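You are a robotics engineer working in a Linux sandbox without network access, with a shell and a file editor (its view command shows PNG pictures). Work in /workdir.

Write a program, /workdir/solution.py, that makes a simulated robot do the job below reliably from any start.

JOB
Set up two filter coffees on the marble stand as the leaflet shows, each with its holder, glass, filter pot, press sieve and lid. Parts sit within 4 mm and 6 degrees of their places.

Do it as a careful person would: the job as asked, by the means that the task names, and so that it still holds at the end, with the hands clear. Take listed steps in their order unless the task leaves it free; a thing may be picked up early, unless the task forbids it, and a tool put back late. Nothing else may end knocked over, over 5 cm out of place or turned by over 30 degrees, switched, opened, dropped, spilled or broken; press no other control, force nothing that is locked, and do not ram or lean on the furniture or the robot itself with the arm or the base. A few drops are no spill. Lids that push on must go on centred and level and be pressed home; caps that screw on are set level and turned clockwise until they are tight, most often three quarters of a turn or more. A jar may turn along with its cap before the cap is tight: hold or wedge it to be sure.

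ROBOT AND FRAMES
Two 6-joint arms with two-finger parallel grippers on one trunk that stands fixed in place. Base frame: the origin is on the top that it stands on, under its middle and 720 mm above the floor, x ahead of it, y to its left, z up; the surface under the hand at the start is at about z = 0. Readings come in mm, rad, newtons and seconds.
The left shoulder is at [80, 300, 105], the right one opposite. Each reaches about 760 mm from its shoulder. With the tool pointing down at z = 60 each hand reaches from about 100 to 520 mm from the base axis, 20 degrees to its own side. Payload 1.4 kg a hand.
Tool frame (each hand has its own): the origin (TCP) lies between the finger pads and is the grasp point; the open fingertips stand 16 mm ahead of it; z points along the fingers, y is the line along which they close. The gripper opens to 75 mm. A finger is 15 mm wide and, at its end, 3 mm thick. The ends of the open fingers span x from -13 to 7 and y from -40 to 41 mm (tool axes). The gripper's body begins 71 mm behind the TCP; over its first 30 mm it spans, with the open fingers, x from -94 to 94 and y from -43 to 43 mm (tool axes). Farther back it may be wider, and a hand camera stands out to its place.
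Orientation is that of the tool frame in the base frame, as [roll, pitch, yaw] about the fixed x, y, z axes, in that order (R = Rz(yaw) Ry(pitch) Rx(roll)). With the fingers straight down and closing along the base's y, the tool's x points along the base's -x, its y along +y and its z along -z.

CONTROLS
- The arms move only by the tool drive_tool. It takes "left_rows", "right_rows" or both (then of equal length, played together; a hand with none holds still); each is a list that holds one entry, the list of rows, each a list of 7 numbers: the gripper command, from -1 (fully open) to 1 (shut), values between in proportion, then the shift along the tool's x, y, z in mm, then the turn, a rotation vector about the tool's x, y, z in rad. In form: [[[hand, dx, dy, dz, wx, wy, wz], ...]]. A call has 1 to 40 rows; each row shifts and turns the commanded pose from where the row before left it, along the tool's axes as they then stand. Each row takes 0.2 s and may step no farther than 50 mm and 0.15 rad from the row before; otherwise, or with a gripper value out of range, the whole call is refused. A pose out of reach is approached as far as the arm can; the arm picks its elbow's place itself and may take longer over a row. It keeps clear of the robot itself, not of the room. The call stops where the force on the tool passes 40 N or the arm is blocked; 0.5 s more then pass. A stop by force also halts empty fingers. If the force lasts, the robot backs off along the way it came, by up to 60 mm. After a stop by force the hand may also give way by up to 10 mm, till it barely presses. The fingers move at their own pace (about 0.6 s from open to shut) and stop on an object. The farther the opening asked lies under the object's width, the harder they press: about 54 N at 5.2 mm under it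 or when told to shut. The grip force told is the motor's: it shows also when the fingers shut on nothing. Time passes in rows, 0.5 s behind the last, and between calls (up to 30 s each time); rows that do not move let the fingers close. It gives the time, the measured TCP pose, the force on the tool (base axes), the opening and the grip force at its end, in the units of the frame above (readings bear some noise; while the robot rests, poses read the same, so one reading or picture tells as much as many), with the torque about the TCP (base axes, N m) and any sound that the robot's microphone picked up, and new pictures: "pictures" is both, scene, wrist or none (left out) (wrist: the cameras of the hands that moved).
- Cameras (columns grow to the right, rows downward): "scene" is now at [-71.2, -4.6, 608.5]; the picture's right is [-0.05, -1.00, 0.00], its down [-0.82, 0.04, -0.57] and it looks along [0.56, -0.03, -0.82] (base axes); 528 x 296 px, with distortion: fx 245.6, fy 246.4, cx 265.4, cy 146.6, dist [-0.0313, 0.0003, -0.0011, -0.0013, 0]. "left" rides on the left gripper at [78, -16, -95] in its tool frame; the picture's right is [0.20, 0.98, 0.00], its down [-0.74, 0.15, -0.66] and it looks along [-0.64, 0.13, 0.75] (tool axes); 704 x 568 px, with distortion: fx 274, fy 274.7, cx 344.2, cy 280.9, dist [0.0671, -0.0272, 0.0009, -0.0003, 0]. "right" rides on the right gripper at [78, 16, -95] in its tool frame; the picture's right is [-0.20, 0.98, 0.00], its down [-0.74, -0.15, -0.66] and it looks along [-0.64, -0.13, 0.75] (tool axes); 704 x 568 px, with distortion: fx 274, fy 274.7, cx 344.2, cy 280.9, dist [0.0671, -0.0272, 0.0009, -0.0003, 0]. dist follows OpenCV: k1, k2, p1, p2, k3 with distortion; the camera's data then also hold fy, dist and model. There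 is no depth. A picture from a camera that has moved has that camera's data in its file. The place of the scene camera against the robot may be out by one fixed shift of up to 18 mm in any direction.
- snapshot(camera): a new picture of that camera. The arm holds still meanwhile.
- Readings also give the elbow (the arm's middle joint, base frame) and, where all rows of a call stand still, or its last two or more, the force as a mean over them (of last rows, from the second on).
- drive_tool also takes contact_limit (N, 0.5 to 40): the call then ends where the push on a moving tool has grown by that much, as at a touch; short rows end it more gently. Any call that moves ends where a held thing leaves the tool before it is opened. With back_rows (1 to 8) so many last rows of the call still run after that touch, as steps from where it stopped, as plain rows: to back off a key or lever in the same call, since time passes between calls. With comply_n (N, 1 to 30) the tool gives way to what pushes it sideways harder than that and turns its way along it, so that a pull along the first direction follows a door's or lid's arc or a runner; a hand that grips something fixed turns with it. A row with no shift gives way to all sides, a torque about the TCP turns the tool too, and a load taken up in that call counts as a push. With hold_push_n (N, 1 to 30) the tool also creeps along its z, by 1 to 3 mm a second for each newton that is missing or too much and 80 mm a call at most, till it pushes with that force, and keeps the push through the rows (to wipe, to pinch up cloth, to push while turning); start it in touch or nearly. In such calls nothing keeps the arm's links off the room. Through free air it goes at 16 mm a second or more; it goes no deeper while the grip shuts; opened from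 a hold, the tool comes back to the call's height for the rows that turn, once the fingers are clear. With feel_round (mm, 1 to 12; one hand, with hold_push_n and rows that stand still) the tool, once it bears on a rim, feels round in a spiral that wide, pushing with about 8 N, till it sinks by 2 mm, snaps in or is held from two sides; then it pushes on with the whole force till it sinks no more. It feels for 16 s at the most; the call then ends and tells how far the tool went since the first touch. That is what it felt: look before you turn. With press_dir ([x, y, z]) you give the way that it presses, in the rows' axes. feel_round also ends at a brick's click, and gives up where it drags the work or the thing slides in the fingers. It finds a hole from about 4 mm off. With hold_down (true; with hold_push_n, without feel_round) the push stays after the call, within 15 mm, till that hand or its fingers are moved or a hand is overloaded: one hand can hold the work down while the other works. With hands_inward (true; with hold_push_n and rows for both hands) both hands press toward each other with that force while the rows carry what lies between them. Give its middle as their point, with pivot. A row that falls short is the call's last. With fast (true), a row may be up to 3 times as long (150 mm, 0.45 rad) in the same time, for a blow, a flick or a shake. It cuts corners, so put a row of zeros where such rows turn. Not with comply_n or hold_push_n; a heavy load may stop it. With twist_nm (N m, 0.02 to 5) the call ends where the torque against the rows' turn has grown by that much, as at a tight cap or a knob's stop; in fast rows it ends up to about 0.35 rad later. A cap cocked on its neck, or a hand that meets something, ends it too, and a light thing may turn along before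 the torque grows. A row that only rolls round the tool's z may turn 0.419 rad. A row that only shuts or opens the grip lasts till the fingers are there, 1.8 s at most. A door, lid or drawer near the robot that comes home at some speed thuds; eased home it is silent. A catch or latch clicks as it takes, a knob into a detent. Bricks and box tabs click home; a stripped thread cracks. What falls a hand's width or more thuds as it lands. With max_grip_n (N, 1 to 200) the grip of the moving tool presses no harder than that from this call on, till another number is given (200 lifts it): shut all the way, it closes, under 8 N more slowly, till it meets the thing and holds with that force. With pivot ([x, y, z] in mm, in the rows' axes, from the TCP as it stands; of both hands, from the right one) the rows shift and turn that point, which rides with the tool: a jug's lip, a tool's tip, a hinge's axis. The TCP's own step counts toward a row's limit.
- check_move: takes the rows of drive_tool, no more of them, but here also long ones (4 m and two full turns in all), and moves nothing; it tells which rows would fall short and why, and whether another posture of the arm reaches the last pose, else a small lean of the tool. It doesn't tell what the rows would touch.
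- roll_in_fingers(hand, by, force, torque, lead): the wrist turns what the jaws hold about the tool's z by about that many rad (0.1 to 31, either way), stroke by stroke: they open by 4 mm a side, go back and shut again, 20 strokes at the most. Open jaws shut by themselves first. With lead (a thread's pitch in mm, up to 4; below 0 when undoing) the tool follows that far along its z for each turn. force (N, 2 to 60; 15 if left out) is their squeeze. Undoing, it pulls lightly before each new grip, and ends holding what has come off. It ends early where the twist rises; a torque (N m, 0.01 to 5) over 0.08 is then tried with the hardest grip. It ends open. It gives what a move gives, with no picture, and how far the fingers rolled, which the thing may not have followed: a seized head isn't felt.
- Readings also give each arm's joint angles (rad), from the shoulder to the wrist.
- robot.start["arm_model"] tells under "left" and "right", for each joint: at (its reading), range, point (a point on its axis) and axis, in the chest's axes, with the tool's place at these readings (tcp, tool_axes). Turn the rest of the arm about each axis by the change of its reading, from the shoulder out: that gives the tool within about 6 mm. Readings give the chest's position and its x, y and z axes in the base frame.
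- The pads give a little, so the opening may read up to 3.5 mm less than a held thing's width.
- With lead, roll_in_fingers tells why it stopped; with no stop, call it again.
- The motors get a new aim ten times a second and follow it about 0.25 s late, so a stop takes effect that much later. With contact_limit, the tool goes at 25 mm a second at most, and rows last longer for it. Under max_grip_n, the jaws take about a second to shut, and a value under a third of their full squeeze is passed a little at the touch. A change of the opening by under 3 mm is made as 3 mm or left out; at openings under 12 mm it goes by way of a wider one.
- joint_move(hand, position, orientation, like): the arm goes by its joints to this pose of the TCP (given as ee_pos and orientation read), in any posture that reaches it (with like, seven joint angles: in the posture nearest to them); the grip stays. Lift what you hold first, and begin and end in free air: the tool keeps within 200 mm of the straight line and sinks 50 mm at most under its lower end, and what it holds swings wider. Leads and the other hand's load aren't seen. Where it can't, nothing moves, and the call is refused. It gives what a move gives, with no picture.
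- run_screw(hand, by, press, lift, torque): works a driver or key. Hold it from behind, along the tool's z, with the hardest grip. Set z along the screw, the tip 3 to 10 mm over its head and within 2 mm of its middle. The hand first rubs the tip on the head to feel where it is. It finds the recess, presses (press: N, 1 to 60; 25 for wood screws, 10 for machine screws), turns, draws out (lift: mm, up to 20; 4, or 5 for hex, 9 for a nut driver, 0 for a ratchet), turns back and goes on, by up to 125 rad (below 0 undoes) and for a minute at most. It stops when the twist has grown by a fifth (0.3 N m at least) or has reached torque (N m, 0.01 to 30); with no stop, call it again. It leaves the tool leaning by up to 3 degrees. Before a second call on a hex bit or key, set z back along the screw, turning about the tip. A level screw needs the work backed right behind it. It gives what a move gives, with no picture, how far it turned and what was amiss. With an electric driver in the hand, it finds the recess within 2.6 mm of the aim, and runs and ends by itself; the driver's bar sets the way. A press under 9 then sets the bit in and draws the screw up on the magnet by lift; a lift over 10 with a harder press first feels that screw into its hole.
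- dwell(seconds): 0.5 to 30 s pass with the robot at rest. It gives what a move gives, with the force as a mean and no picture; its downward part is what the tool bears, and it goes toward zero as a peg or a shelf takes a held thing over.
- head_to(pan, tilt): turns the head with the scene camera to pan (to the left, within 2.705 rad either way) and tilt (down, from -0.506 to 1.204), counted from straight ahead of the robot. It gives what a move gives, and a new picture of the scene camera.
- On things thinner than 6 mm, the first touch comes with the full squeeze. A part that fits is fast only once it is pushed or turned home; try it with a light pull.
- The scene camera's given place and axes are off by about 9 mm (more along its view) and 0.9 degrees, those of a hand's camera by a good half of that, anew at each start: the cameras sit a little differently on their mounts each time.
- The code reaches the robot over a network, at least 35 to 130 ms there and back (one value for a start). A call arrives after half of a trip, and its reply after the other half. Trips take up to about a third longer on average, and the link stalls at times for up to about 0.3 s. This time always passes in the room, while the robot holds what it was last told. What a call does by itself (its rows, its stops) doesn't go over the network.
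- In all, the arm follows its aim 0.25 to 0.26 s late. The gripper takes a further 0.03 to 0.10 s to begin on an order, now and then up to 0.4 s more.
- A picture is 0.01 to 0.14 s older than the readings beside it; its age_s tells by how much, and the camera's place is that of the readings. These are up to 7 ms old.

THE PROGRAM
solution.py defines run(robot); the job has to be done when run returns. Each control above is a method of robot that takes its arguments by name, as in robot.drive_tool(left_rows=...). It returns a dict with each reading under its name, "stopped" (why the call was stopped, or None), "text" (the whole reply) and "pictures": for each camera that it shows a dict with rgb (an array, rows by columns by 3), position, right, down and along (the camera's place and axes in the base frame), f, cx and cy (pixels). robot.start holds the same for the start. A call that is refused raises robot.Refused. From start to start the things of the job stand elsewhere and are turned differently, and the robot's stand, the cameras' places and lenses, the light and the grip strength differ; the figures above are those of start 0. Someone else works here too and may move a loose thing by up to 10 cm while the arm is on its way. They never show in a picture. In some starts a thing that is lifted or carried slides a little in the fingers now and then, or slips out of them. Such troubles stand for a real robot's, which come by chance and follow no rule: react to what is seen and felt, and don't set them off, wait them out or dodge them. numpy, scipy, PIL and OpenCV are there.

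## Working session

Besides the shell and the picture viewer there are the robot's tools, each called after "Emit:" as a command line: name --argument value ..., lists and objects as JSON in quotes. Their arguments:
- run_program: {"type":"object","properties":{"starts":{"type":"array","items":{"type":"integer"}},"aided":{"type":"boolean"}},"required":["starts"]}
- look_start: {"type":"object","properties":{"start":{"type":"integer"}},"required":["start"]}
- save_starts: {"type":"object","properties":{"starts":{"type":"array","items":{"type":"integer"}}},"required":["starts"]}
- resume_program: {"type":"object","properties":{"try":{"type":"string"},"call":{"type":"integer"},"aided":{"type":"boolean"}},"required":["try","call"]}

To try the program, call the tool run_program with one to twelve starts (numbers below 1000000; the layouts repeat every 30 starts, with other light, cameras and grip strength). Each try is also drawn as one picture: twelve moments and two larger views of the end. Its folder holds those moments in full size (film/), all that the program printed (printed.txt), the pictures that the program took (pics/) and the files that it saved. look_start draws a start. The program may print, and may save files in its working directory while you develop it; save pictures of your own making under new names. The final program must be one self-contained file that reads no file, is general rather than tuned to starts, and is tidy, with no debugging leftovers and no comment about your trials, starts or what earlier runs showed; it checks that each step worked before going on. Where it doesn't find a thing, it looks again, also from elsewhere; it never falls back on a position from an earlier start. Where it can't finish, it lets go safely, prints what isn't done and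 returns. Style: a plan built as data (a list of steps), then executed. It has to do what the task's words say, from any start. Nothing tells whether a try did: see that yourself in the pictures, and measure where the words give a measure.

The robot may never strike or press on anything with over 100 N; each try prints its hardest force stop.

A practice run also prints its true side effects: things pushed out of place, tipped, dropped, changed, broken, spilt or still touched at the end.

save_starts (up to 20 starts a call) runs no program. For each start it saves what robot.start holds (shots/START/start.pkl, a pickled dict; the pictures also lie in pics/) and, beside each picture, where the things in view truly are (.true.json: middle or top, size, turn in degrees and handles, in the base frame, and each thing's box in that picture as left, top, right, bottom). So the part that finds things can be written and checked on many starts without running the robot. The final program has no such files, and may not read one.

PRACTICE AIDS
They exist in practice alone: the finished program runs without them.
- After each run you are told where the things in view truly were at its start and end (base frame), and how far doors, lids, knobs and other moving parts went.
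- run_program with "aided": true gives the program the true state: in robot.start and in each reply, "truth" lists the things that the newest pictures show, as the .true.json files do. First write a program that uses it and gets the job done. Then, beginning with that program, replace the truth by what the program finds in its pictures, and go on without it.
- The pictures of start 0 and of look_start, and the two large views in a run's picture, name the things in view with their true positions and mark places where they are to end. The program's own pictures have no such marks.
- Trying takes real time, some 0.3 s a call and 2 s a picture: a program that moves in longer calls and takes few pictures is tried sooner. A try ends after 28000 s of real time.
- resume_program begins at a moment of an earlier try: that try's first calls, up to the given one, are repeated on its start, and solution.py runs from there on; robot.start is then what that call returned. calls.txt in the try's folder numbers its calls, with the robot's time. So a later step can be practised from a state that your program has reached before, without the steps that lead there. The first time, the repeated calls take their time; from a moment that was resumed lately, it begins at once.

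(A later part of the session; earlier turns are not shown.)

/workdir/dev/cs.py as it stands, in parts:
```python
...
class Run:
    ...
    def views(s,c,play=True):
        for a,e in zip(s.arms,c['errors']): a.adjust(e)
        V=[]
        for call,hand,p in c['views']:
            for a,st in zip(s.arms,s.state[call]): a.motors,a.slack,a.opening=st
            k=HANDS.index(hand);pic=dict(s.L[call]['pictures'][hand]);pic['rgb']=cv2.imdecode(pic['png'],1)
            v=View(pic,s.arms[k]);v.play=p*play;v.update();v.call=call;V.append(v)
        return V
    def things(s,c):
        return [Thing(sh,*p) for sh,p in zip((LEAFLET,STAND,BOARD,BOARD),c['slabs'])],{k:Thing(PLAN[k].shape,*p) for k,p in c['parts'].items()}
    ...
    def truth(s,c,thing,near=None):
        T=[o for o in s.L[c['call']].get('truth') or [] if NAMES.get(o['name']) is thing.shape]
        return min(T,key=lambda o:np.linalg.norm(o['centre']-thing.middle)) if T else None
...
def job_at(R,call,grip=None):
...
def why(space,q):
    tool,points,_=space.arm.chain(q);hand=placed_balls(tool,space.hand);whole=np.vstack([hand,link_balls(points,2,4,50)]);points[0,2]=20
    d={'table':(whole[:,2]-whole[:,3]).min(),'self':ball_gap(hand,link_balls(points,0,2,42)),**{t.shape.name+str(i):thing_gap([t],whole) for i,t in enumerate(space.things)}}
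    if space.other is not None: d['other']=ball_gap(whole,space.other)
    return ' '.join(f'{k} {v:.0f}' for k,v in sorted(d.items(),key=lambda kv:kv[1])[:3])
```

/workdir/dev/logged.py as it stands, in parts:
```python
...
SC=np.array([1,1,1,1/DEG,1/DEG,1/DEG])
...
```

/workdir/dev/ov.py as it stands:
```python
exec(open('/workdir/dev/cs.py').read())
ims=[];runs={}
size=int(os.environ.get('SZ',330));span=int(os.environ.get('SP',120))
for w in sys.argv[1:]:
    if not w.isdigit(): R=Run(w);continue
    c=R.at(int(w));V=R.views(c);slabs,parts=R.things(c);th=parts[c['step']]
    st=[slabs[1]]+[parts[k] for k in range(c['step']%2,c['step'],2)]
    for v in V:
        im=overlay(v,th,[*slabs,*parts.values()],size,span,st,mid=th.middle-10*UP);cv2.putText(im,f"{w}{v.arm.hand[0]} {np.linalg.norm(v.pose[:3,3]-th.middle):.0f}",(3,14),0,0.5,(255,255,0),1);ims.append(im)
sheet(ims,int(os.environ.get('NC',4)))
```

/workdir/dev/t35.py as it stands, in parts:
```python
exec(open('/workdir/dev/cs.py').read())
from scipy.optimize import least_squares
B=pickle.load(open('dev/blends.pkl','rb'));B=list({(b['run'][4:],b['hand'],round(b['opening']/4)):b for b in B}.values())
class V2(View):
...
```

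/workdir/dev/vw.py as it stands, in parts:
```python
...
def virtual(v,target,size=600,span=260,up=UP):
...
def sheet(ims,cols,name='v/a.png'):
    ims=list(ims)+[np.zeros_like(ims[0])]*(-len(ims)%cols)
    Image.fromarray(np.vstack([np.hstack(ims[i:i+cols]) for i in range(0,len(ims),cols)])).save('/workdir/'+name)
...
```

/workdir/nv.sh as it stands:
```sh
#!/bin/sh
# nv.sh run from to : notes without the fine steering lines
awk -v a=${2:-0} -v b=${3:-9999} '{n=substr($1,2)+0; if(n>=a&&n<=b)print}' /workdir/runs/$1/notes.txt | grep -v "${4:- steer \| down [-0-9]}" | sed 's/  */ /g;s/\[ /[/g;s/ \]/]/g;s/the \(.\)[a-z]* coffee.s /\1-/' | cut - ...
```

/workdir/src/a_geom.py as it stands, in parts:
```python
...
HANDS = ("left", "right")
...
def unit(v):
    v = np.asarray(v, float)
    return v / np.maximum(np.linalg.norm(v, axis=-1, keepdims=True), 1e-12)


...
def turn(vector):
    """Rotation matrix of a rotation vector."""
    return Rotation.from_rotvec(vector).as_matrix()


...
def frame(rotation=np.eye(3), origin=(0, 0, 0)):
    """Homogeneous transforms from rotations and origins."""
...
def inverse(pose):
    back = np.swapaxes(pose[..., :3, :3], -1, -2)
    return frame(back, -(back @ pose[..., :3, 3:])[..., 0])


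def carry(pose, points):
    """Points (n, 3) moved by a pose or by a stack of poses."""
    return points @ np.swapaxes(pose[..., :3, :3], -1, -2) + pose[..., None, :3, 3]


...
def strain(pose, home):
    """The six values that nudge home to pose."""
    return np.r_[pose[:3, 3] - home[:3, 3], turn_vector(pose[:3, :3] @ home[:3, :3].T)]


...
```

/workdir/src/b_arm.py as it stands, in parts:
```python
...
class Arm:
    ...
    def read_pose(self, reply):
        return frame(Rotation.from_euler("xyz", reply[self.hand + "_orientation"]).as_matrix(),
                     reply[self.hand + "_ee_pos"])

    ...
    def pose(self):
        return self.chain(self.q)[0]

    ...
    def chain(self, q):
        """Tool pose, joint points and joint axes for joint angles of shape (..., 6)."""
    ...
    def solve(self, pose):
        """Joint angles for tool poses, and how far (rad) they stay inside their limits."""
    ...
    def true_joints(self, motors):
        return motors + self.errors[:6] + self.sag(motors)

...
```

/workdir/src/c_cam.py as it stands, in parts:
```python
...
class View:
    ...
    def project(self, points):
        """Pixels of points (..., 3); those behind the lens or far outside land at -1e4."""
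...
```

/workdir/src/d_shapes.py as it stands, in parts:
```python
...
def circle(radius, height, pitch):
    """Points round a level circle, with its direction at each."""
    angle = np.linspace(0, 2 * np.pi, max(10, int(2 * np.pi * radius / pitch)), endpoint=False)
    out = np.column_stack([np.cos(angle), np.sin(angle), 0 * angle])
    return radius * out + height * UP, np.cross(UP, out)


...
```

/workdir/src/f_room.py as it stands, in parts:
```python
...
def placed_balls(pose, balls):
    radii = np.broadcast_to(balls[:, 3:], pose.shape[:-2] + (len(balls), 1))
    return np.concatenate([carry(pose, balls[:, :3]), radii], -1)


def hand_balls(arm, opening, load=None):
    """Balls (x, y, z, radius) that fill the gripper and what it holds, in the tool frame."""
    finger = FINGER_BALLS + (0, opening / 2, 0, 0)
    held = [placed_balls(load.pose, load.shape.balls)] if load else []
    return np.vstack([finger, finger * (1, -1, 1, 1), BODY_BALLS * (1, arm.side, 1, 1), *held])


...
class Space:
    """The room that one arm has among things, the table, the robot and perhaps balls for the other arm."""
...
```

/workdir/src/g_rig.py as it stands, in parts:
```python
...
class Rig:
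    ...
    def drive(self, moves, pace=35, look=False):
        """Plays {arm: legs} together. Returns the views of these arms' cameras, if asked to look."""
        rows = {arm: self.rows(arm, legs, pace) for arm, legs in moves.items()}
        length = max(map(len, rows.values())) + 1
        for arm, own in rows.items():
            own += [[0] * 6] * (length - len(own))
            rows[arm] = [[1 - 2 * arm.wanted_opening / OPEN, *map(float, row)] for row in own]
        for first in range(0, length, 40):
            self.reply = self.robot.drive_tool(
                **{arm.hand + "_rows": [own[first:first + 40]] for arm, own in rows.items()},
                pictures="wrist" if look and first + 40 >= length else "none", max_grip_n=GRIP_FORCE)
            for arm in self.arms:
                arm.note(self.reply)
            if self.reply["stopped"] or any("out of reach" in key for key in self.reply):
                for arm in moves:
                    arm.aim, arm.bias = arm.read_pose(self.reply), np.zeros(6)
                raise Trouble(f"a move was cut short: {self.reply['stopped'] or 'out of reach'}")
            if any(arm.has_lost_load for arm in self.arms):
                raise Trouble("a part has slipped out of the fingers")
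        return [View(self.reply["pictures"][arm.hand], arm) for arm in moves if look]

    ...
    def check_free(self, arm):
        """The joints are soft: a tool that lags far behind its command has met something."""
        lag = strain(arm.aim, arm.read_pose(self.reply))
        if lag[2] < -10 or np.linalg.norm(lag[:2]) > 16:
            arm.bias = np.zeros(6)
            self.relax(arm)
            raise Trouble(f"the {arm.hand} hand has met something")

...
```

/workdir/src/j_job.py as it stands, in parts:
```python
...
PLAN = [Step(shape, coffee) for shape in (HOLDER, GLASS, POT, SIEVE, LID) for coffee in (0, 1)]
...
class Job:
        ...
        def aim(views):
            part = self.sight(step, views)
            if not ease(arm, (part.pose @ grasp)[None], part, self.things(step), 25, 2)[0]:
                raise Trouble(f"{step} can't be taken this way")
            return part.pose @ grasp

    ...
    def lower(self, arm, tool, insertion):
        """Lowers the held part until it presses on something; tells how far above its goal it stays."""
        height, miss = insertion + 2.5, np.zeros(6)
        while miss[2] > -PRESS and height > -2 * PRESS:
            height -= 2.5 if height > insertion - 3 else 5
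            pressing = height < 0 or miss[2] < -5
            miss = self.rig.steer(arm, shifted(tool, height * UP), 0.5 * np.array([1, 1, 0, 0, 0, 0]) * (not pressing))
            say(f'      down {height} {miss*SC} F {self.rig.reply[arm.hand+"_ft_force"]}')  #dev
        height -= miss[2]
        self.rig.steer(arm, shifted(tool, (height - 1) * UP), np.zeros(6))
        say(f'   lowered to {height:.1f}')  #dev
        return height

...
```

View /workdir/v/a.png

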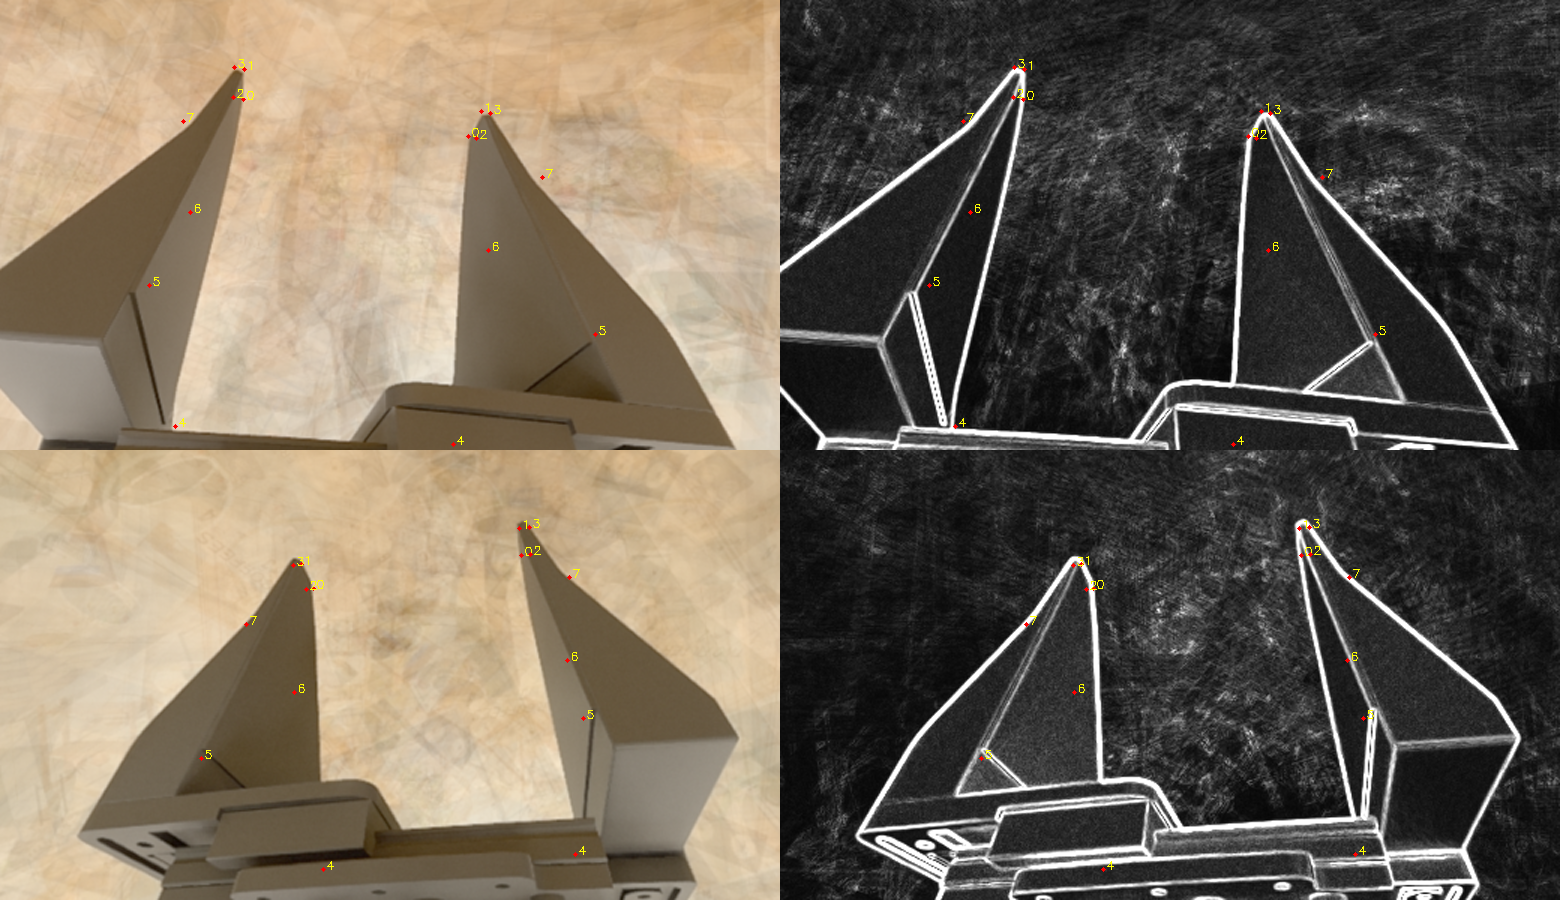

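```bash
cd /workdir; sed -i "s/round(b\['opening'\]\/4)):b for b in B}/round(b['opening']\/4)):b for b in B if b['err'] is not None}/" dev/t35.py; time OMP_NUM_THREADS=1 python dev/t35.py
```

```text
[  9.06   6.77 -15.53] [  3.3   27.09 -47.68]
8 1.5070101004652485
6 1.349777147599038
4 1.0605455185124186
3 0.6869036304513766
2 0.5019014733094567
2 0.48758114237736055
1.5 0.3695293711060159
1.5 0.36454793853172396
1.2 0.28859785714107977
1.2 0.2873977368271383
1 0.23393567278350008
1 0.23264391083935962
1 0.232083777523702
1 0.23188324317130807
[[-38.54   0.74 -27.23]
 [ -5.82   0.06  15.02]
 [  6.85   2.61  14.03]
 [  7.08   7.16 -12.28]
 [  7.2   22.67 -49.5 ]]
('start0', 'left') [-2.31 -3.24 -0.56  0.49 -0.01  0.18]  sift diff [-0.96 -0.35 -1.17 -0.04  0.14 -0.12]
('start0', 'right') [ 4.43  2.62  2.84 -0.36 -0.1   0.16]  sift diff [ 0.19 -0.01 -0.67 -0.01 -0.26 -0.17]
('start1', 'left') [-1.29 -1.67  4.54  0.19 -0.03 -0.09]  sift diff [-0.43 -0.23 -0.28 -0.06  0.14  0.13]
('start1', 'right') [-0.59 -5.67 -0.84  0.04 -0.11  0.25]  sift diff [-0.19 -0.29 -0.39  0.06 -0.   -0.23]
('start13', 'left') [-2.1   1.52  4.1  -0.36 -0.45 -0.03]  sift diff [-0.67 -0.62 -0.21 -0.34 -0.22  0.  ]
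('start13', 'right') [-7.71  0.34  1.51  0.03 -0.43 -0.01]  sift diff [ 0.01 -0.38 -0.01 -0.11 -0.05  0.02]
('start15', 'left') [ 5.31 -1.07 -0.73 -0.07  0.01 -0.06]  sift diff [-0.15  0.36 -0.41  0.03 -0.04  0.09]
('start15', 'right') [-2.73  2.54 -4.53  0.25 -0.2  -0.11]  sift diff [-0.02  0.16 -1.45  0.16 -0.09  0.14]
('start19', 'left') [-2.83  0.47 -4.03 -0.21 -0.24  0.01]  sift diff [ 0.16  0.75 -1.18 -0.18  0.22 -0.02]
('start19', 'right') [-0.58 -1.82  3.31 -0.01  0.17  0.08]  sift diff [ 4.97 -0.77  6.58  0.29 -0.55 -0.05]
('start4', 'left') [ 9.13  0.57 -2.13  0.56  0.07  0.21]  sift diff [ 0.01 -1.22 -0.4  -0.04 -0.02 -0.23]
('start4', 'right') [ 1.75 -4.44 -5.57  0.05 -0.08  0.19]  sift diff [ 0.72 -0.93  0.3   0.19  0.04 -0.14]
('start5', 'left') [ 1.67  0.05 -2.68 -0.12  0.01 -0.07]  sift diff [-0.54 -0.2  -0.88 -0.07  0.26  0.07]
('start5', 'right') [-2.14 -4.8   2.43 -0.13 -0.11  0.2 ]  sift diff [ 0.02 -0.45 -1.23  0.02 -0.24 -0.16]
('start6', 'left') [-0.05 -3.67  5.79  0.3  -0.14 -0.11]  sift diff [-0.85  0.06 -1.14 -0.01  0.13  0.12]
('start6', 'right') [ 4.8   8.   -4.68  0.33  0.23 -0.26]  sift diff [0.85 0.12 1.1  0.16 0.19 0.2 ]
('start9', 'left') [ 6.84  1.32 -5.83 -0.83 -0.36 -0.24]  sift diff [ 0.33  0.07  0.75 -0.03 -0.12  0.18]
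('start9', 'right') [ 1.24 -4.24 -4.03 -0.06 -0.14  0.12]  sift diff [ 0.26  0.35 -0.69  0.16 -0.21 -0.02]
('start3', 'left') [-0.74 -1.69 -3.29  0.28 -0.2  -0.28]  sift diff [ 0.84  0.77  1.55 -0.19 -0.1   0.29]
('start3', 'right') [ 2.04 -2.5  -2.64 -0.01 -0.06  0.15]  sift diff [ 0.1   0.18 -1.23  0.19 -0.22 -0.12]
('start7', 'left') [ 2.31 -1.03 -7.28  0.05 -0.12 -0.1 ]  sift diff [-0.22  0.43  0.22  0.14  0.11  0.04]
('start7', 'right') [ 1.31  2.9   1.46  0.17 -0.26 -0.05]  sift diff [-0.38  0.14 -0.77  0.07 -0.12  0.02]
[ 0.81 -0.71 -1.04  0.03 -0.12  0.01] [3.68 3.12 3.7  0.3  0.17 0.16] [1.15 0.5  1.65 0.14 0.19 0.14]
real	0m10.705s
user	0m10.386s
sys	0m0.280s
```

View /workdir/v/a.png

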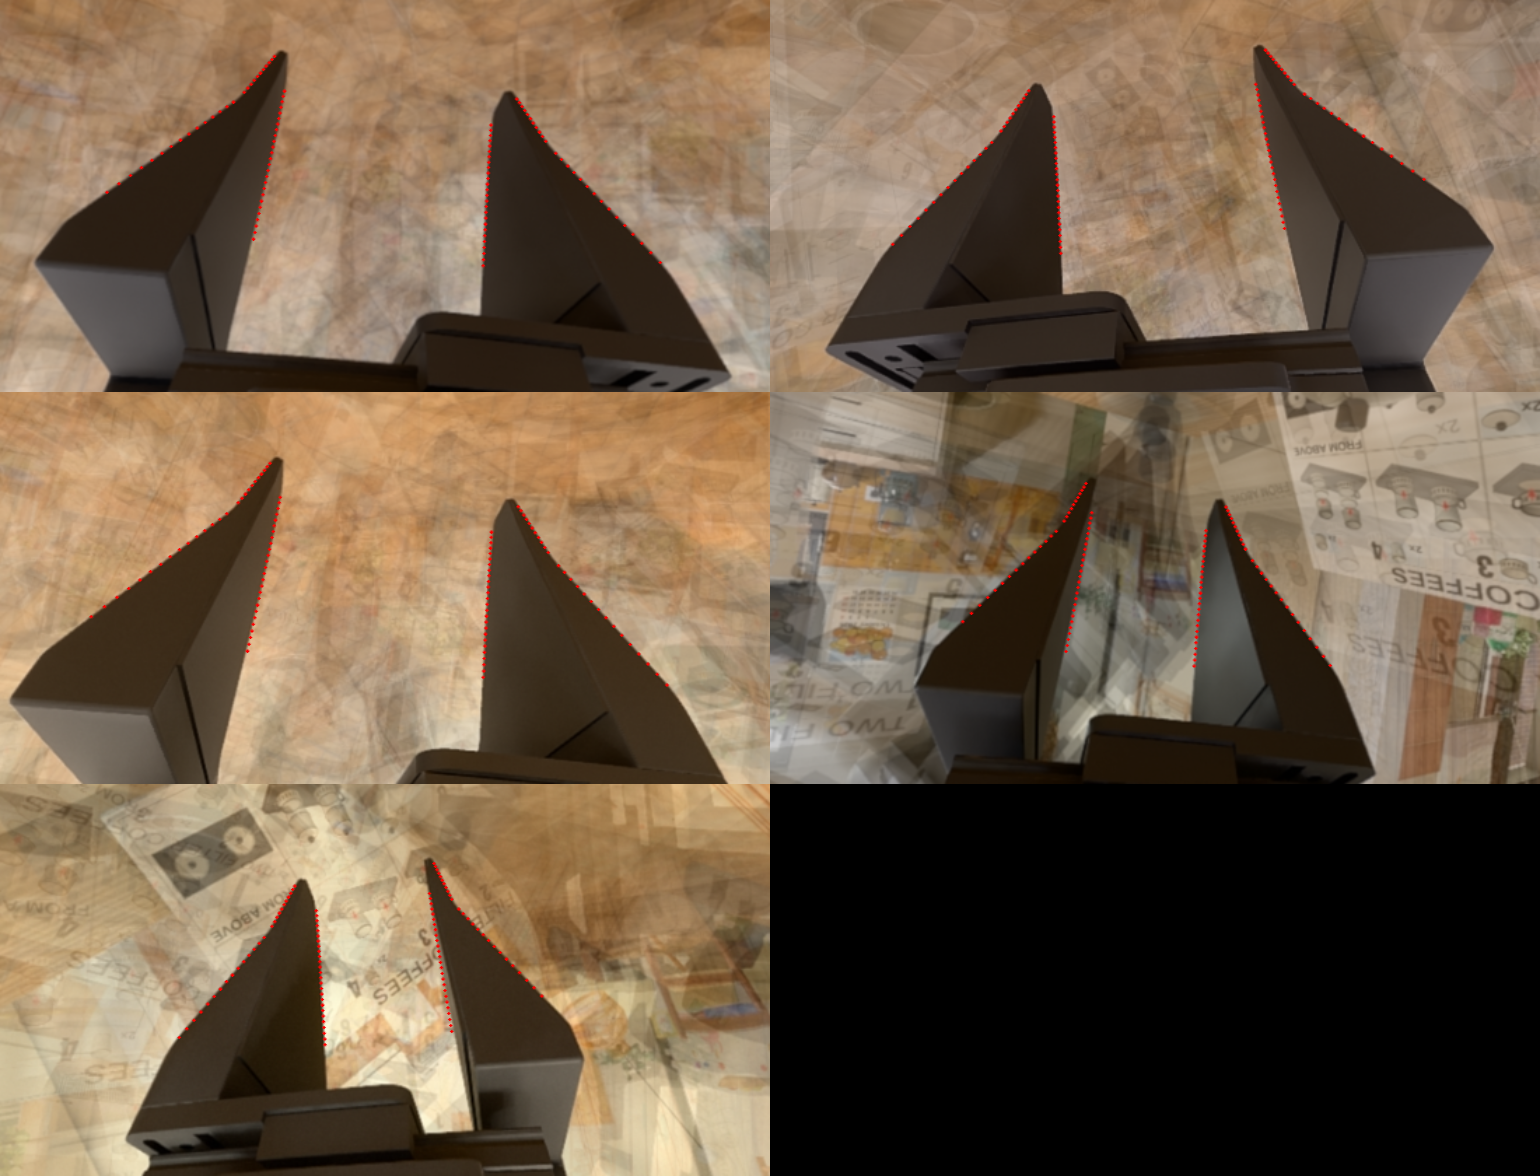

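```bash
cd /workdir; cat > dev/t37.py <<'E'
exec(open('/workdir/dev/cs.py').read())
# replay commanded poses and print lags before each 'met something'
for name in sys.argv[1:]:
    R=Run(name);aim=[a.read_pose(R.L[0]) for a in R.arms];lags=[];N=open(f'runs/{name}/notes.txt').read().splitlines()
    met=[(int(l[1:l.index(']')]),'right' in l) for l in N if 'met some' in l]
    for i,d in enumerate(R.L):
        if i:
            for k,a in enumerate(R.arms):
                for r in d['call'][1].get(a.hand+'_rows',[[]])[0]: aim[k]=aim[k]@frame(turn(r[4:]),r[1:4])
                if (d['stopped'] or any('out of reach' in key for key in d)) and a.hand+'_rows' in d['call'][1]: aim[k]=a.read_pose(d)
        lags.append([strain(aim[k],a.read_pose(d)) for k,a in enumerate(R.arms)])
    for c,k in met:
        a=R.arms[k];print(name,c,a.hand)
        for i in range(c-4,c+1): print('   ',i,'pos',np.array(R.L[i][a.hand+'_ee_pos']),'lag',np.round(lags[i][k]*SC,1),'F',R.L[i][a.hand+'_ft_force'],len(R.L[i]['call'][1].get(a.hand+'_rows',[[]])[0]))
    A=np.array([lags[i][k] for i in range(1,len(lags)) for k in (0,1) if R.L[i]['pictures'] and HANDS[k]+'_rows' in R.L[i]['call'][1]]);print(name,'free lag z',np.percentile(A[:,2],[0,2,50,98,100]),'lat',np.percentile(np.hypot(A[:,0],A[:,1]),[50,98,100]))
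E
OMP_NUM_THREADS=1 python dev/t37.py 013_start9 013_start3 013_start5 013_start19 013_start6
```

```text
013_start9 240 right
    236 pos [350.6 146.7  98.7] lag [ 2.6 -4.  -7.7 -1.5 -0.5  0. ] F [1.2, 0.8, 0.7] 6
    237 pos [351.8 148.3  93.1] lag [ 2.6 -4.1 -8.6 -1.5 -0.5  0. ] F [-2.1, -2.8, -1.0] 2
    238 pos [356.  153.9  64.4] lag [ 3.7 -5.1 -8.9 -1.7 -0.6 -0.1] F [-5.1, -7.8, -2.7] 5
    239 pos [357.3 154.4  62.4] lag [  3.1  -4.4 -10.6  -1.7  -0.6  -0.1] F [-0.8, -1.0, 0.8] 2
    240 pos [354.7 158.3  70.3] lag [ 2.5 -4.  -8.  -1.1 -0.6 -0.2] F [-4.0, -7.5, -2.7] 2
013_start9 248 right
    244 pos [345.9 134.2 128.2] lag [ 1.8 -3.7 -4.7 -1.3 -0.6 -0.2] F [3.7, 5.0, 1.6] 2
    245 pos [351.2 145.7  98. ] lag [ 3.1 -3.6 -7.  -1.3 -0.6 -0.1] F [0.4, 1.7, 0.8] 5
    246 pos [351.9 147.7  91.6] lag [ 2.8 -3.7 -7.1 -1.4 -0.6 -0.1] F [-0.6, -1.6, -0.9] 2
    247 pos [357.5 152.9  66.8] lag [  2.7  -3.8 -10.2  -1.5  -0.6   0.1] F [-2.2, -3.4, -0.2] 5
    248 pos [355.5 155.3  72.8] lag [ 2.5 -2.8 -6.1 -1.  -0.5 -0.2] F [-2.0, -2.6, -1.0] 2
013_start9 free lag z [-9.7  -7.89 -0.14  7.32  8.04] lat [2.51 6.16 7.25]
013_start3 150 right
    146 pos [ 259.9 -492.6   44.5] lag [ 1.5  0.9  0.  -0.2 -0.2  0. ] F [-0.5, -0.2, 0.0] 2
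    147 pos [ 274.8 -488.3   32.9] lag [ 3.   6.2 -4.8  0.6 -0.7  0.7] F [-2.8, -3.2, 6.1] 8
    148 pos [ 276.  -488.3   32.4] lag [ 4.3  7.7 -7.1  0.6 -0.8  1.1] F [-4.8, -4.2, 10.0] 2
    149 pos [ 277.  -488.3   31.2] lag [  6.   13.2 -11.5   1.3  -1.6   1.8] F [-7.1, -5.9, 14.8] 2
    150 pos [ 275.8 -489.1   32.2] lag [ 0.9  0.6 -0.8 -0.1 -0.2  0.3] F [-0.3, 0.1, 2.2] 2
013_start3 free lag z [-2.82 -2.02  0.47  4.68  5.15] lat [1.51 3.96 4.59]
013_start5 265 right
    261 pos [ 241.4 -529.1   36.9] lag [ 3.7  3.1 -3.4  0.3 -0.5  0.3] F [-3.1, -0.1, 6.0] 8
    262 pos [ 243.5 -530.2   36.1] lag [ 4.4  5.  -5.4  1.  -0.4  0.5] F [-3.4, 3.6, 8.9] 2
    263 pos [ 244.6 -530.    35.5] lag [ 5.7  8.3 -8.3  1.7 -0.3  0.9] F [-4.4, 2.1, 9.6] 2
    264 pos [ 246.  -530.4   34.9] lag [  5.9  11.9 -10.7   2.8  -0.2   1. ] F [-6.3, 2.1, 11.6] 2
    265 pos [ 245.2 -530.9   35.4] lag [ 0.2  0.4 -0.7  0.3  0.  -0.1] F [-0.8, -0.1, 1.1] 2
013_start5 free lag z [-4.59 -3.94 -0.53  3.92  6.01] lat [1.32 3.05 3.54]
013_start19 48 left
    44 pos [104.8  78.7  89.6] lag [ 0.2 -0.1 -0.4  0.2 -0.3 -0.1] F [0.7, -0.3, -0.6] 17
    45 pos [120.8  54.4  67.5] lag [ 0.6 -0.4  0.1 -0.1 -0.2  0.2] F [-0.5, 0.5, 0.0] 9
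    46 pos [123.   52.1  65. ] lag [ 0.2  0.2 -1.3 -0.1 -0.2 -0.3] F [-0.6, -0.1, 1.5] 2
    47 pos [119.7  49.8  49.7] lag [ 13.7 -11.1  -3.4  -3.6  -3.4   1.9] F [-5.9, 4.9, 25.8] 9
    48 pos [117.1  49.5  51. ] lag [ 2.3  0.4 -1.4  0.2 -0.4  0.4] F [-0.1, -0.8, 0.6] 2
013_start19 free lag z [-3.89 -2.83 -0.12  2.83  4.24] lat [1.38 3.86 3.98]
013_start6 free lag z [-3.98 -2.62  0.47  5.3   7.17] lat [1.39 3.42 3.73]
```

```bash
cd /workdir; ./nv.sh 013_start3 100 190 | grep -v " fit " | cut -c1-140; cat > dev/t38.py <<'E'
exec(open('/workdir/dev/cs.py').read())
for w in sys.argv[1:]:
    if not w.isdigit(): R=Run(w);continue
    J=job_at(R,int(w));c=[c for c in R.C if c['call']<=int(w) and c['step'] is not None][-1];st=PLAN[c['step']];p=J.parts[st]
    for a in J.arms:
        if np.linalg.norm(a.pose[:3,3]-p.middle)<80:
            print(w,a.hand,'tool',a.pose[:3,3],'z',a.pose[:3,2],'y',a.pose[:3,1],'part',p.middle,p.pose[:3,2],'|',why(Space(a,J.things(),None,a.opening),a.q))
            T=R.truth(c,p);print('   truth',T and (T['centre'],T['tilt'],T['foot_top_z']))
E
OMP_NUM_THREADS=1 python dev/t38.py 013_start3 147 149 013_start5 226 261 264;  SZ=380 NC=4 SP=200 python dev/ov.py 013_start3 144 145 013_start5 222 259
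```

```text
[100] sight glass 0.48 moved [-0.28 0.18 0.18] tilt 85.7
[104] gripped 57.2 20.6 miss [0.18 0.22 1.56]
[109] gauge 0.43 slid [0.25 0.66 -1.37 0.01 -0.16 0.59]
[109] gauge 0.44 slid [0.16 0.69 -1.42 0.11 -0.16 0.63]
[116] lowered to 1.4
[121] sight glass 0.32 moved [-3.5 3.95 0.16] tilt 85.7
[121] !! r-glass is not where it was
[123] r-glass try 2
[141] found r-glass 0.54 [294.66 -477.2 29.59] tilt 85
[141] r-glass try 3
[141] plan 0.83 right lean 40 tilt 85 direct
[144] sight glass 0.64 moved [0.35 0.88 -2.54] tilt 85.7
[145] sight glass 0.63 moved [0.25 0.05 0.12] tilt 85.6
[150] !! the right hand has met something
[151] r-glass try 4
[151] plan 0.46 right lean -40 tilt 86 direct
[152] sight glass 0.68 moved [1.7 2. 0.43] tilt 85.5
[153] sight glass 0.63 moved [0.96 -0.04 -0.66] tilt 85.8
[157] gripped 55.4 16.2 miss [-1.27 -0.44 0.41]
[162] gauge 0.38 slid [5.29 1.42 5.64 -1.69 6.7 0.44]
[162] gauge 0.60 slid [38.97 3.23 11.32 -4.82 34.76 3.54]
[162] !! r-glass can't be put down as it is held
[163] r-glass try 5
[168] gauge 0.60 slid [-0.86 0.15 0.06 0.22 -0. 0.04]
[171] gauge 0.65 slid [-0.13 0.51 0.27 -0.22 0.01 -0.02]
[185] lowered to -0.9
[188] placed 0.29 [-0.88 -0.41 -0.56 -0.2 0.1 109.6] below [0.16]
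[188] l-pot try 1
[188] plan 0.93 left lean 30 tilt 1 direct
[190] sight pot 0.85 moved [1.4 -0.44 0.02] tilt 0.1
147 right tool [ 274.46 -494.75   36.25] z [ 0.62  0.34 -0.71] y [ 0.58 -0.81  0.12] part [ 295.26 -476.27   27.17] [-0.81 -0.58  0.08] | glass4 5 table 17 board3 43
   truth ([300.0, -472.0, 27.0], 86, [-11.0, 65.0])
149 right tool [ 276.87 -494.68   34.84] z [ 0.62  0.33 -0.71] y [ 0.57 -0.81  0.12] part [ 295.26 -476.27   27.17] [-0.81 -0.58  0.08] | glass4 3 table 16 board3 42
   truth ([300.0, -472.0, 27.0], 86, [-11.0, 65.0])
226 right tool [ 217.69 -542.15   30.96] z [ 0.71  0.01 -0.7 ] y [ 0.01 -1.    0.  ] part [ 238.51 -539.98   27.19] [-1.   -0.02  0.08] | glass4 7 table 15 leaflet0 99
   truth ([241.0, -538.0, 27.0], 86, [-15.0, 70.0])
261 right tool [ 241.5  -523.79   33.7 ] z [ 0.68  0.2  -0.7 ] y [ 0.22 -0.97 -0.06] part [ 266.16 -515.9    27.08] [-0.97 -0.24  0.08] | glass4 7 table 16 leaflet0 99
   truth ([269.0, -515.0, 27.0], 86, [-15.0, 69.0])
264 right tool [ 246.15 -525.12   31.63] z [ 0.69  0.18 -0.7 ] y [ 0.22 -0.97 -0.03] part [ 266.16 -515.9    27.08] [-0.97 -0.24  0.08] | glass4 4 table 15 leaflet0 99
   truth ([269.0, -515.0, 27.0], 86, [-15.0, 69.0])
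```

View /workdir/v/a.png

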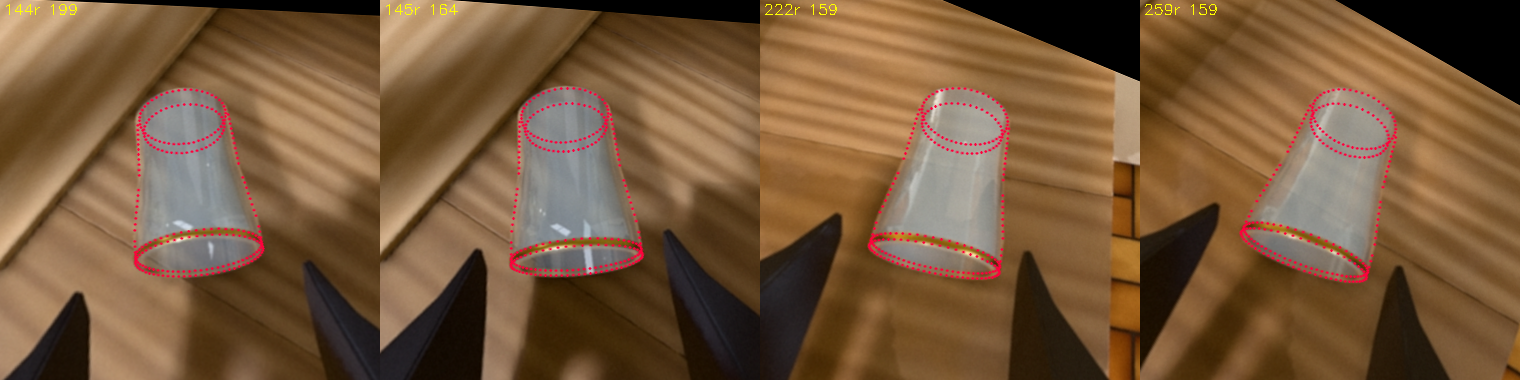

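```bash
cd /workdir; cat > dev/t39.py <<'E'
exec(open('/workdir/dev/cs.py').read())
for w in sys.argv[1:]:
    if not w.isdigit(): R=Run(w);continue
    J=job_at(R,int(w));a=J.arms[1];d=R.L[int(w)];F=np.array(d['right_ft_force']);M=np.array(d['right_moment'])*1000;A=a.pose[:3,:3]
    p=np.cross(F,M)/(F@F);print(w,'F',F,'tool F',F@A,'M',M,'line pt (tool)',p@A,'dir',unit(F)@A,'q',a.motors,'spare',a.solve(a.pose)[1])
    print('   at table height', (p+unit(F)*(-a.pose[2,3]-p[2])/unit(F)[2])@A)
print(a.limits.T)
E
OMP_NUM_THREADS=1 python dev/t39.py 013_start3 147 148 149 013_start5 224 225 226 227 261 262 263 264; ls runs/013_start3/pics | head -3; python - <<'E'
exec(open('/workdir/dev/cs.py').read())
R=Run('013_start5');ims=[]
for c in [c for c in R.C if c['kind']=='gauge'][5:9]:
    for v in R.views(c):
        a=v.arm.other;tool=a.chain(a.true_joints(v.other_motors))[0]
        if np.linalg.norm(v.pose[:3,3]-R.things(c)[1][c['step']].middle)<200: continue
        im,pr=virtual(v,carry(tool,np.array([[-20,0,-60.]]))[0],520,330)
        hb=placed_balls(tool,hand_balls(a,v.other_opening));d0=np.linalg.norm(carry(tool,np.array([[-20,0,-60.]]))[0]-v.pose[:3,3])
        for b,u in zip(hb,pr(hb[:,:3])):
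            if b[3]>12: cv2.circle(im,tuple(u.astype(int)),int(b[3]*520/330*d0/np.linalg.norm(b[:3]-v.pose[:3,3])),(255,0,0),1)
        ims.append((255*(im/255)**.6).astype(np.uint8))
sheet(ims,3)
E
```

```text
147 F [-2.8 -3.2  6.1] tool F [ 1.23  1.69 -7.13] M [-190.  830.  210.] line pt (tool) [-96.86 -58.   -30.52] dir [ 0.17  0.23 -0.96] q [-1.24  0.31  2.19  0.82  0.82  1.11] spare 0.6955504747175534
   at table height [-93.47 -53.34 -50.15]
148 F [-4.8 -4.2 10. ] tool F [  2.39   1.85 -11.47] M [-230. 1230.  290.] line pt (tool) [-88.32 -55.75 -27.42] dir [ 0.2   0.16 -0.97] q [-1.24  0.31  2.19  0.8   0.82  1.13] spare 0.7076773905831459
   at table height [-85.19 -53.33 -42.43]
149 F [-7.1 -5.9 14.8] tool F [  3.58   2.52 -16.89] M [-410. 2020.  470.] line pt (tool) [-100.19  -60.73  -30.29] dir [ 0.21  0.14 -0.97] q [-1.23  0.3   2.2   0.79  0.83  1.14] spare 0.720975837305645
   at table height [-95.3  -57.28 -53.39]
224 F [-0.3 -0.7  1.3] tool F [ 0.71  0.69 -1.14] M [20. 10. 10.] line pt (tool) [ -2.55 -12.97  -9.47] dir [ 0.47  0.46 -0.75] q [-1.54  0.14  2.42  0.55  0.78  1.61] spare 0.4694268362564511
   at table height [-22.33 -32.18  22.14]
225 F [-2.2  1.3  6.2] tool F [ 2.9  -1.37 -5.89] M [-320.  830. -460.] line pt (tool) [-112.42   64.37  -70.39] dir [ 0.43 -0.2  -0.88] q [-1.54  0.14  2.42  0.54  0.78  1.61] spare 0.46446818359532305
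   at table height [-112.4    64.36  -70.43]
226 F [-3.4  1.2  6. ] tool F [ 1.92 -1.23 -6.62] M [-230.  810. -440.] line pt (tool) [-113.57   57.4   -43.6 ] dir [ 0.27 -0.18 -0.95] q [-1.54  0.14  2.42  0.52  0.78  1.63] spare 0.45029809943429955
   at table height [-107.29   53.39  -65.23]
227 F [-4.6  0.7  9.4] tool F [ 3.48 -0.74 -9.87] M [   0. 1080.  -80.] line pt (tool) [-97.28   2.45 -34.52] dir [ 0.33 -0.07 -0.94] q [-1.54  0.14  2.42  0.52  0.78  1.63] spare 0.44451609153040006
   at table height [-91.87   1.31 -49.84]
261 F [-3.1 -0.1  6. ] tool F [ 2.09 -0.97 -6.35] M [-430.  720. -400.] line pt (tool) [-110.14   63.64  -46.03] dir [ 0.31 -0.14 -0.94] q [-1.43  0.24  2.28  0.74  0.79  1.48] spare 0.5965847994808906
   at table height [-104.5    61.03  -63.14]
262 F [-3.4  3.6  8.9] tool F [ 4.39 -4.71 -7.89] M [-590.  930. -550.] line pt (tool) [-83.92  45.63 -73.93] dir [ 0.43 -0.46 -0.77] q [-1.43  0.24  2.29  0.71  0.79  1.49] spare 0.5831372642803367
   at table height [-95.2   57.72 -53.67]
263 F [-4.4  2.1  9.6] tool F [ 4.03 -3.43 -9.37] M [-580.  850. -550.] line pt (tool) [-79.58  50.58 -52.78] dir [ 0.37 -0.32 -0.87] q [-1.42  0.24  2.29  0.7   0.79  1.5 ] spare 0.5760227510419318
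   at table height [-83.99  54.33 -42.54]
264 F [-6.3  2.1 11.6] tool F [  4.18  -3.85 -12.1 ] M [-820. 1290. -760.] line pt (tool) [-100.07   58.61  -53.23] dir [ 0.31 -0.29 -0.91] q [-1.42  0.24  2.3   0.68  0.79  1.5 ] spare 0.5752121583728746
   at table height [-98.55  57.21 -57.63]
[[-2.58 -1.54  0.03 -1.54  0.03 -2.06]
 [ 3.02  2.06  3.05  1.54  3.11  2.06]]
000_left.json
000_left.png
000_right.json
```

View /workdir/v/a.png

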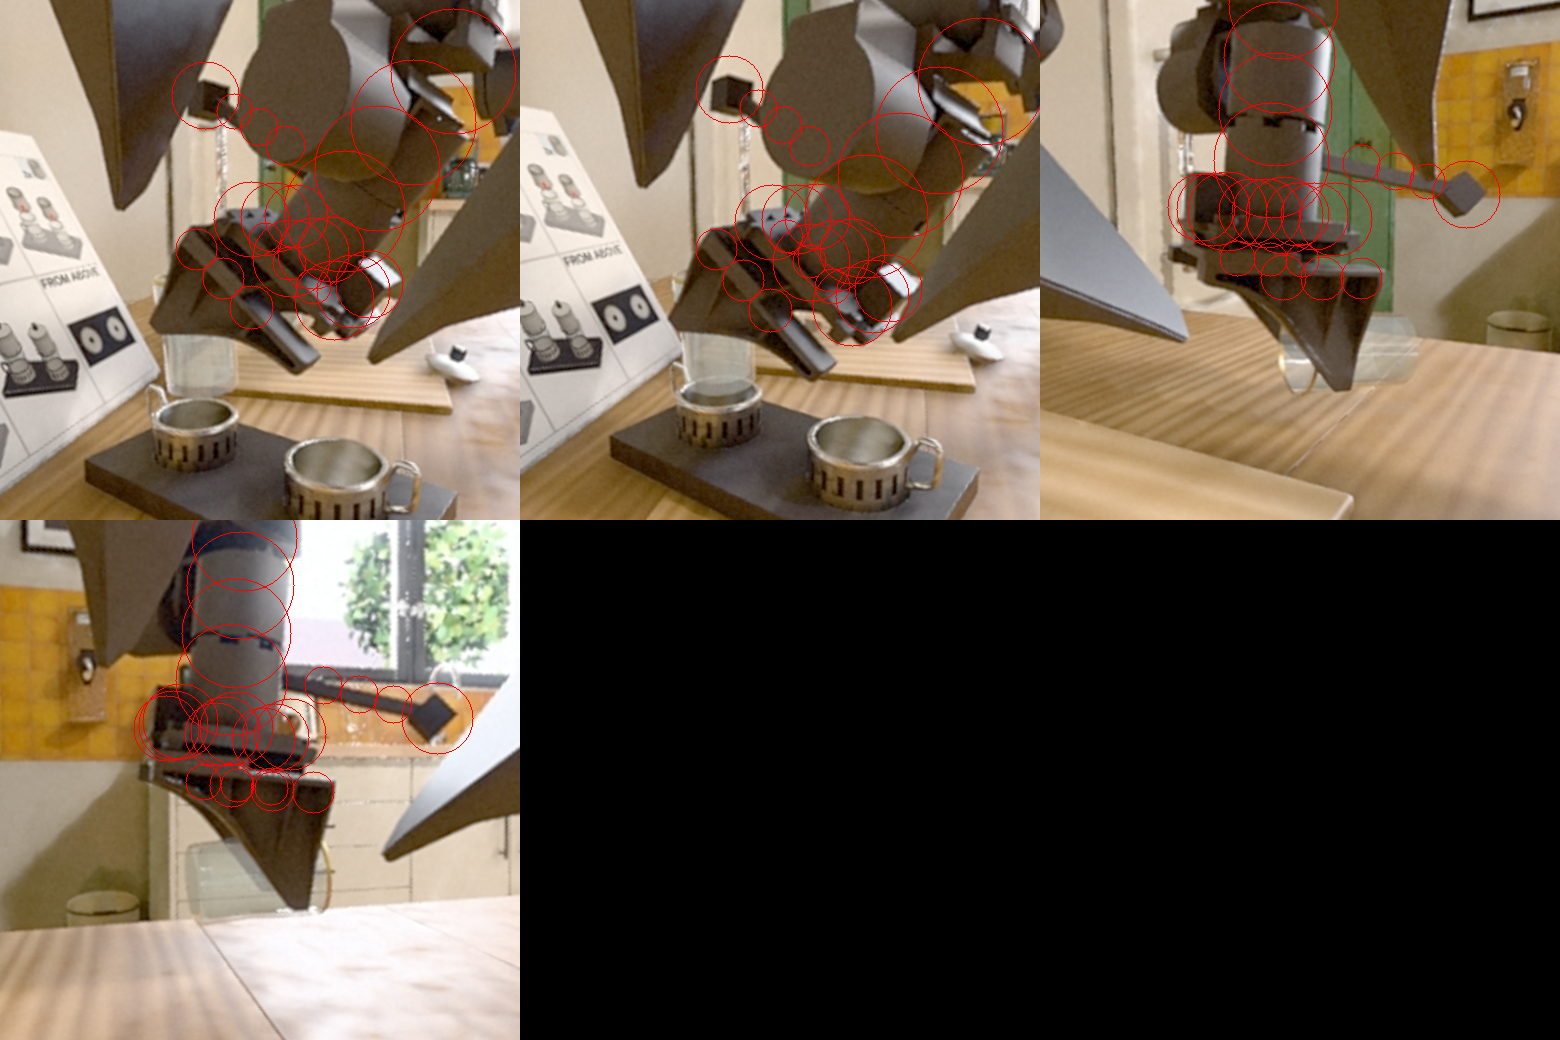

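```bash
cd /workdir; cat > dev/t40.py <<'E'
exec(open('/workdir/dev/cs.py').read())
cand=[]
for name in ('013_start5','013_start3','013_start6','013_start9'):
    R=Run(name)
    for c in R.C:
        if c['kind'] not in('gauge','placed'): continue
        for v in R.views(c):
            a=v.arm.other;tool=a.chain(a.true_joints(v.other_motors))[0];eye=carry(inverse(tool),v.pose[None,:3,3])[0]-(-44,0,-60)
            px=v.project(carry(tool,np.array([[-110,0,-70.],[20,0,-60],[0,0,20],[-44,70,-60],[-44,-70,-60]])))
            if np.all((px>5)&(px<(700,420))): cand.append((v,tool,eye,a))
ims=[]
for d,ax in (((0,1,0),1),((0,-1,0),1),((-1,0,0),0),((1,0,0),0),((0,.7,.7),1),((-.7,0,.7),0)):
    v,tool,eye,a=max(cand,key=lambda c:unit(c[2])@d-np.linalg.norm(c[2])/2000);print(eye,v.other_opening,a.hand)
    im,pr=virtual(v,carry(tool,np.array([[-44,0,-60.]]))[0],520,190,-tool[:3,2]);im=(255*(im/255)**.5).astype(np.uint8);h=v.other_opening/2
    if ax: s=np.sign(eye[1]);G=[(x,s*(h+22),z) for x in range(-110,21,10) for z in (-50,-60,-70,-80)]
    else: G=[(-95 if eye[0]<0 else 8,y,z) for y in range(-70,71,10) for z in (-50,-60,-70,-80)]
    for g,u in zip(G,pr(carry(tool,np.array(G,float)))): cv2.circle(im,tuple(u.round().astype(int)),2 if g[2]==-60 else 1,(0,255,0) if g[0 if ax else 1] in(-100,-50,0,50) else (255,0,0),-1)
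    ims.append(im)
sheet(ims,3)
E
OMP_NUM_THREADS=1 python dev/t40.py
```

```text
[-61.98 259.67   5.29] 12.8 right
[ -29.85 -271.8     5.19] 12.9 left
[-239.35   18.76   10.94] 57.9 right
[ 208.13 -209.3     6.72] 57.2 right
[-23.7  223.03 123.03] 43.8 right
[-198.32  162.43  124.6 ] 74.6 right
```

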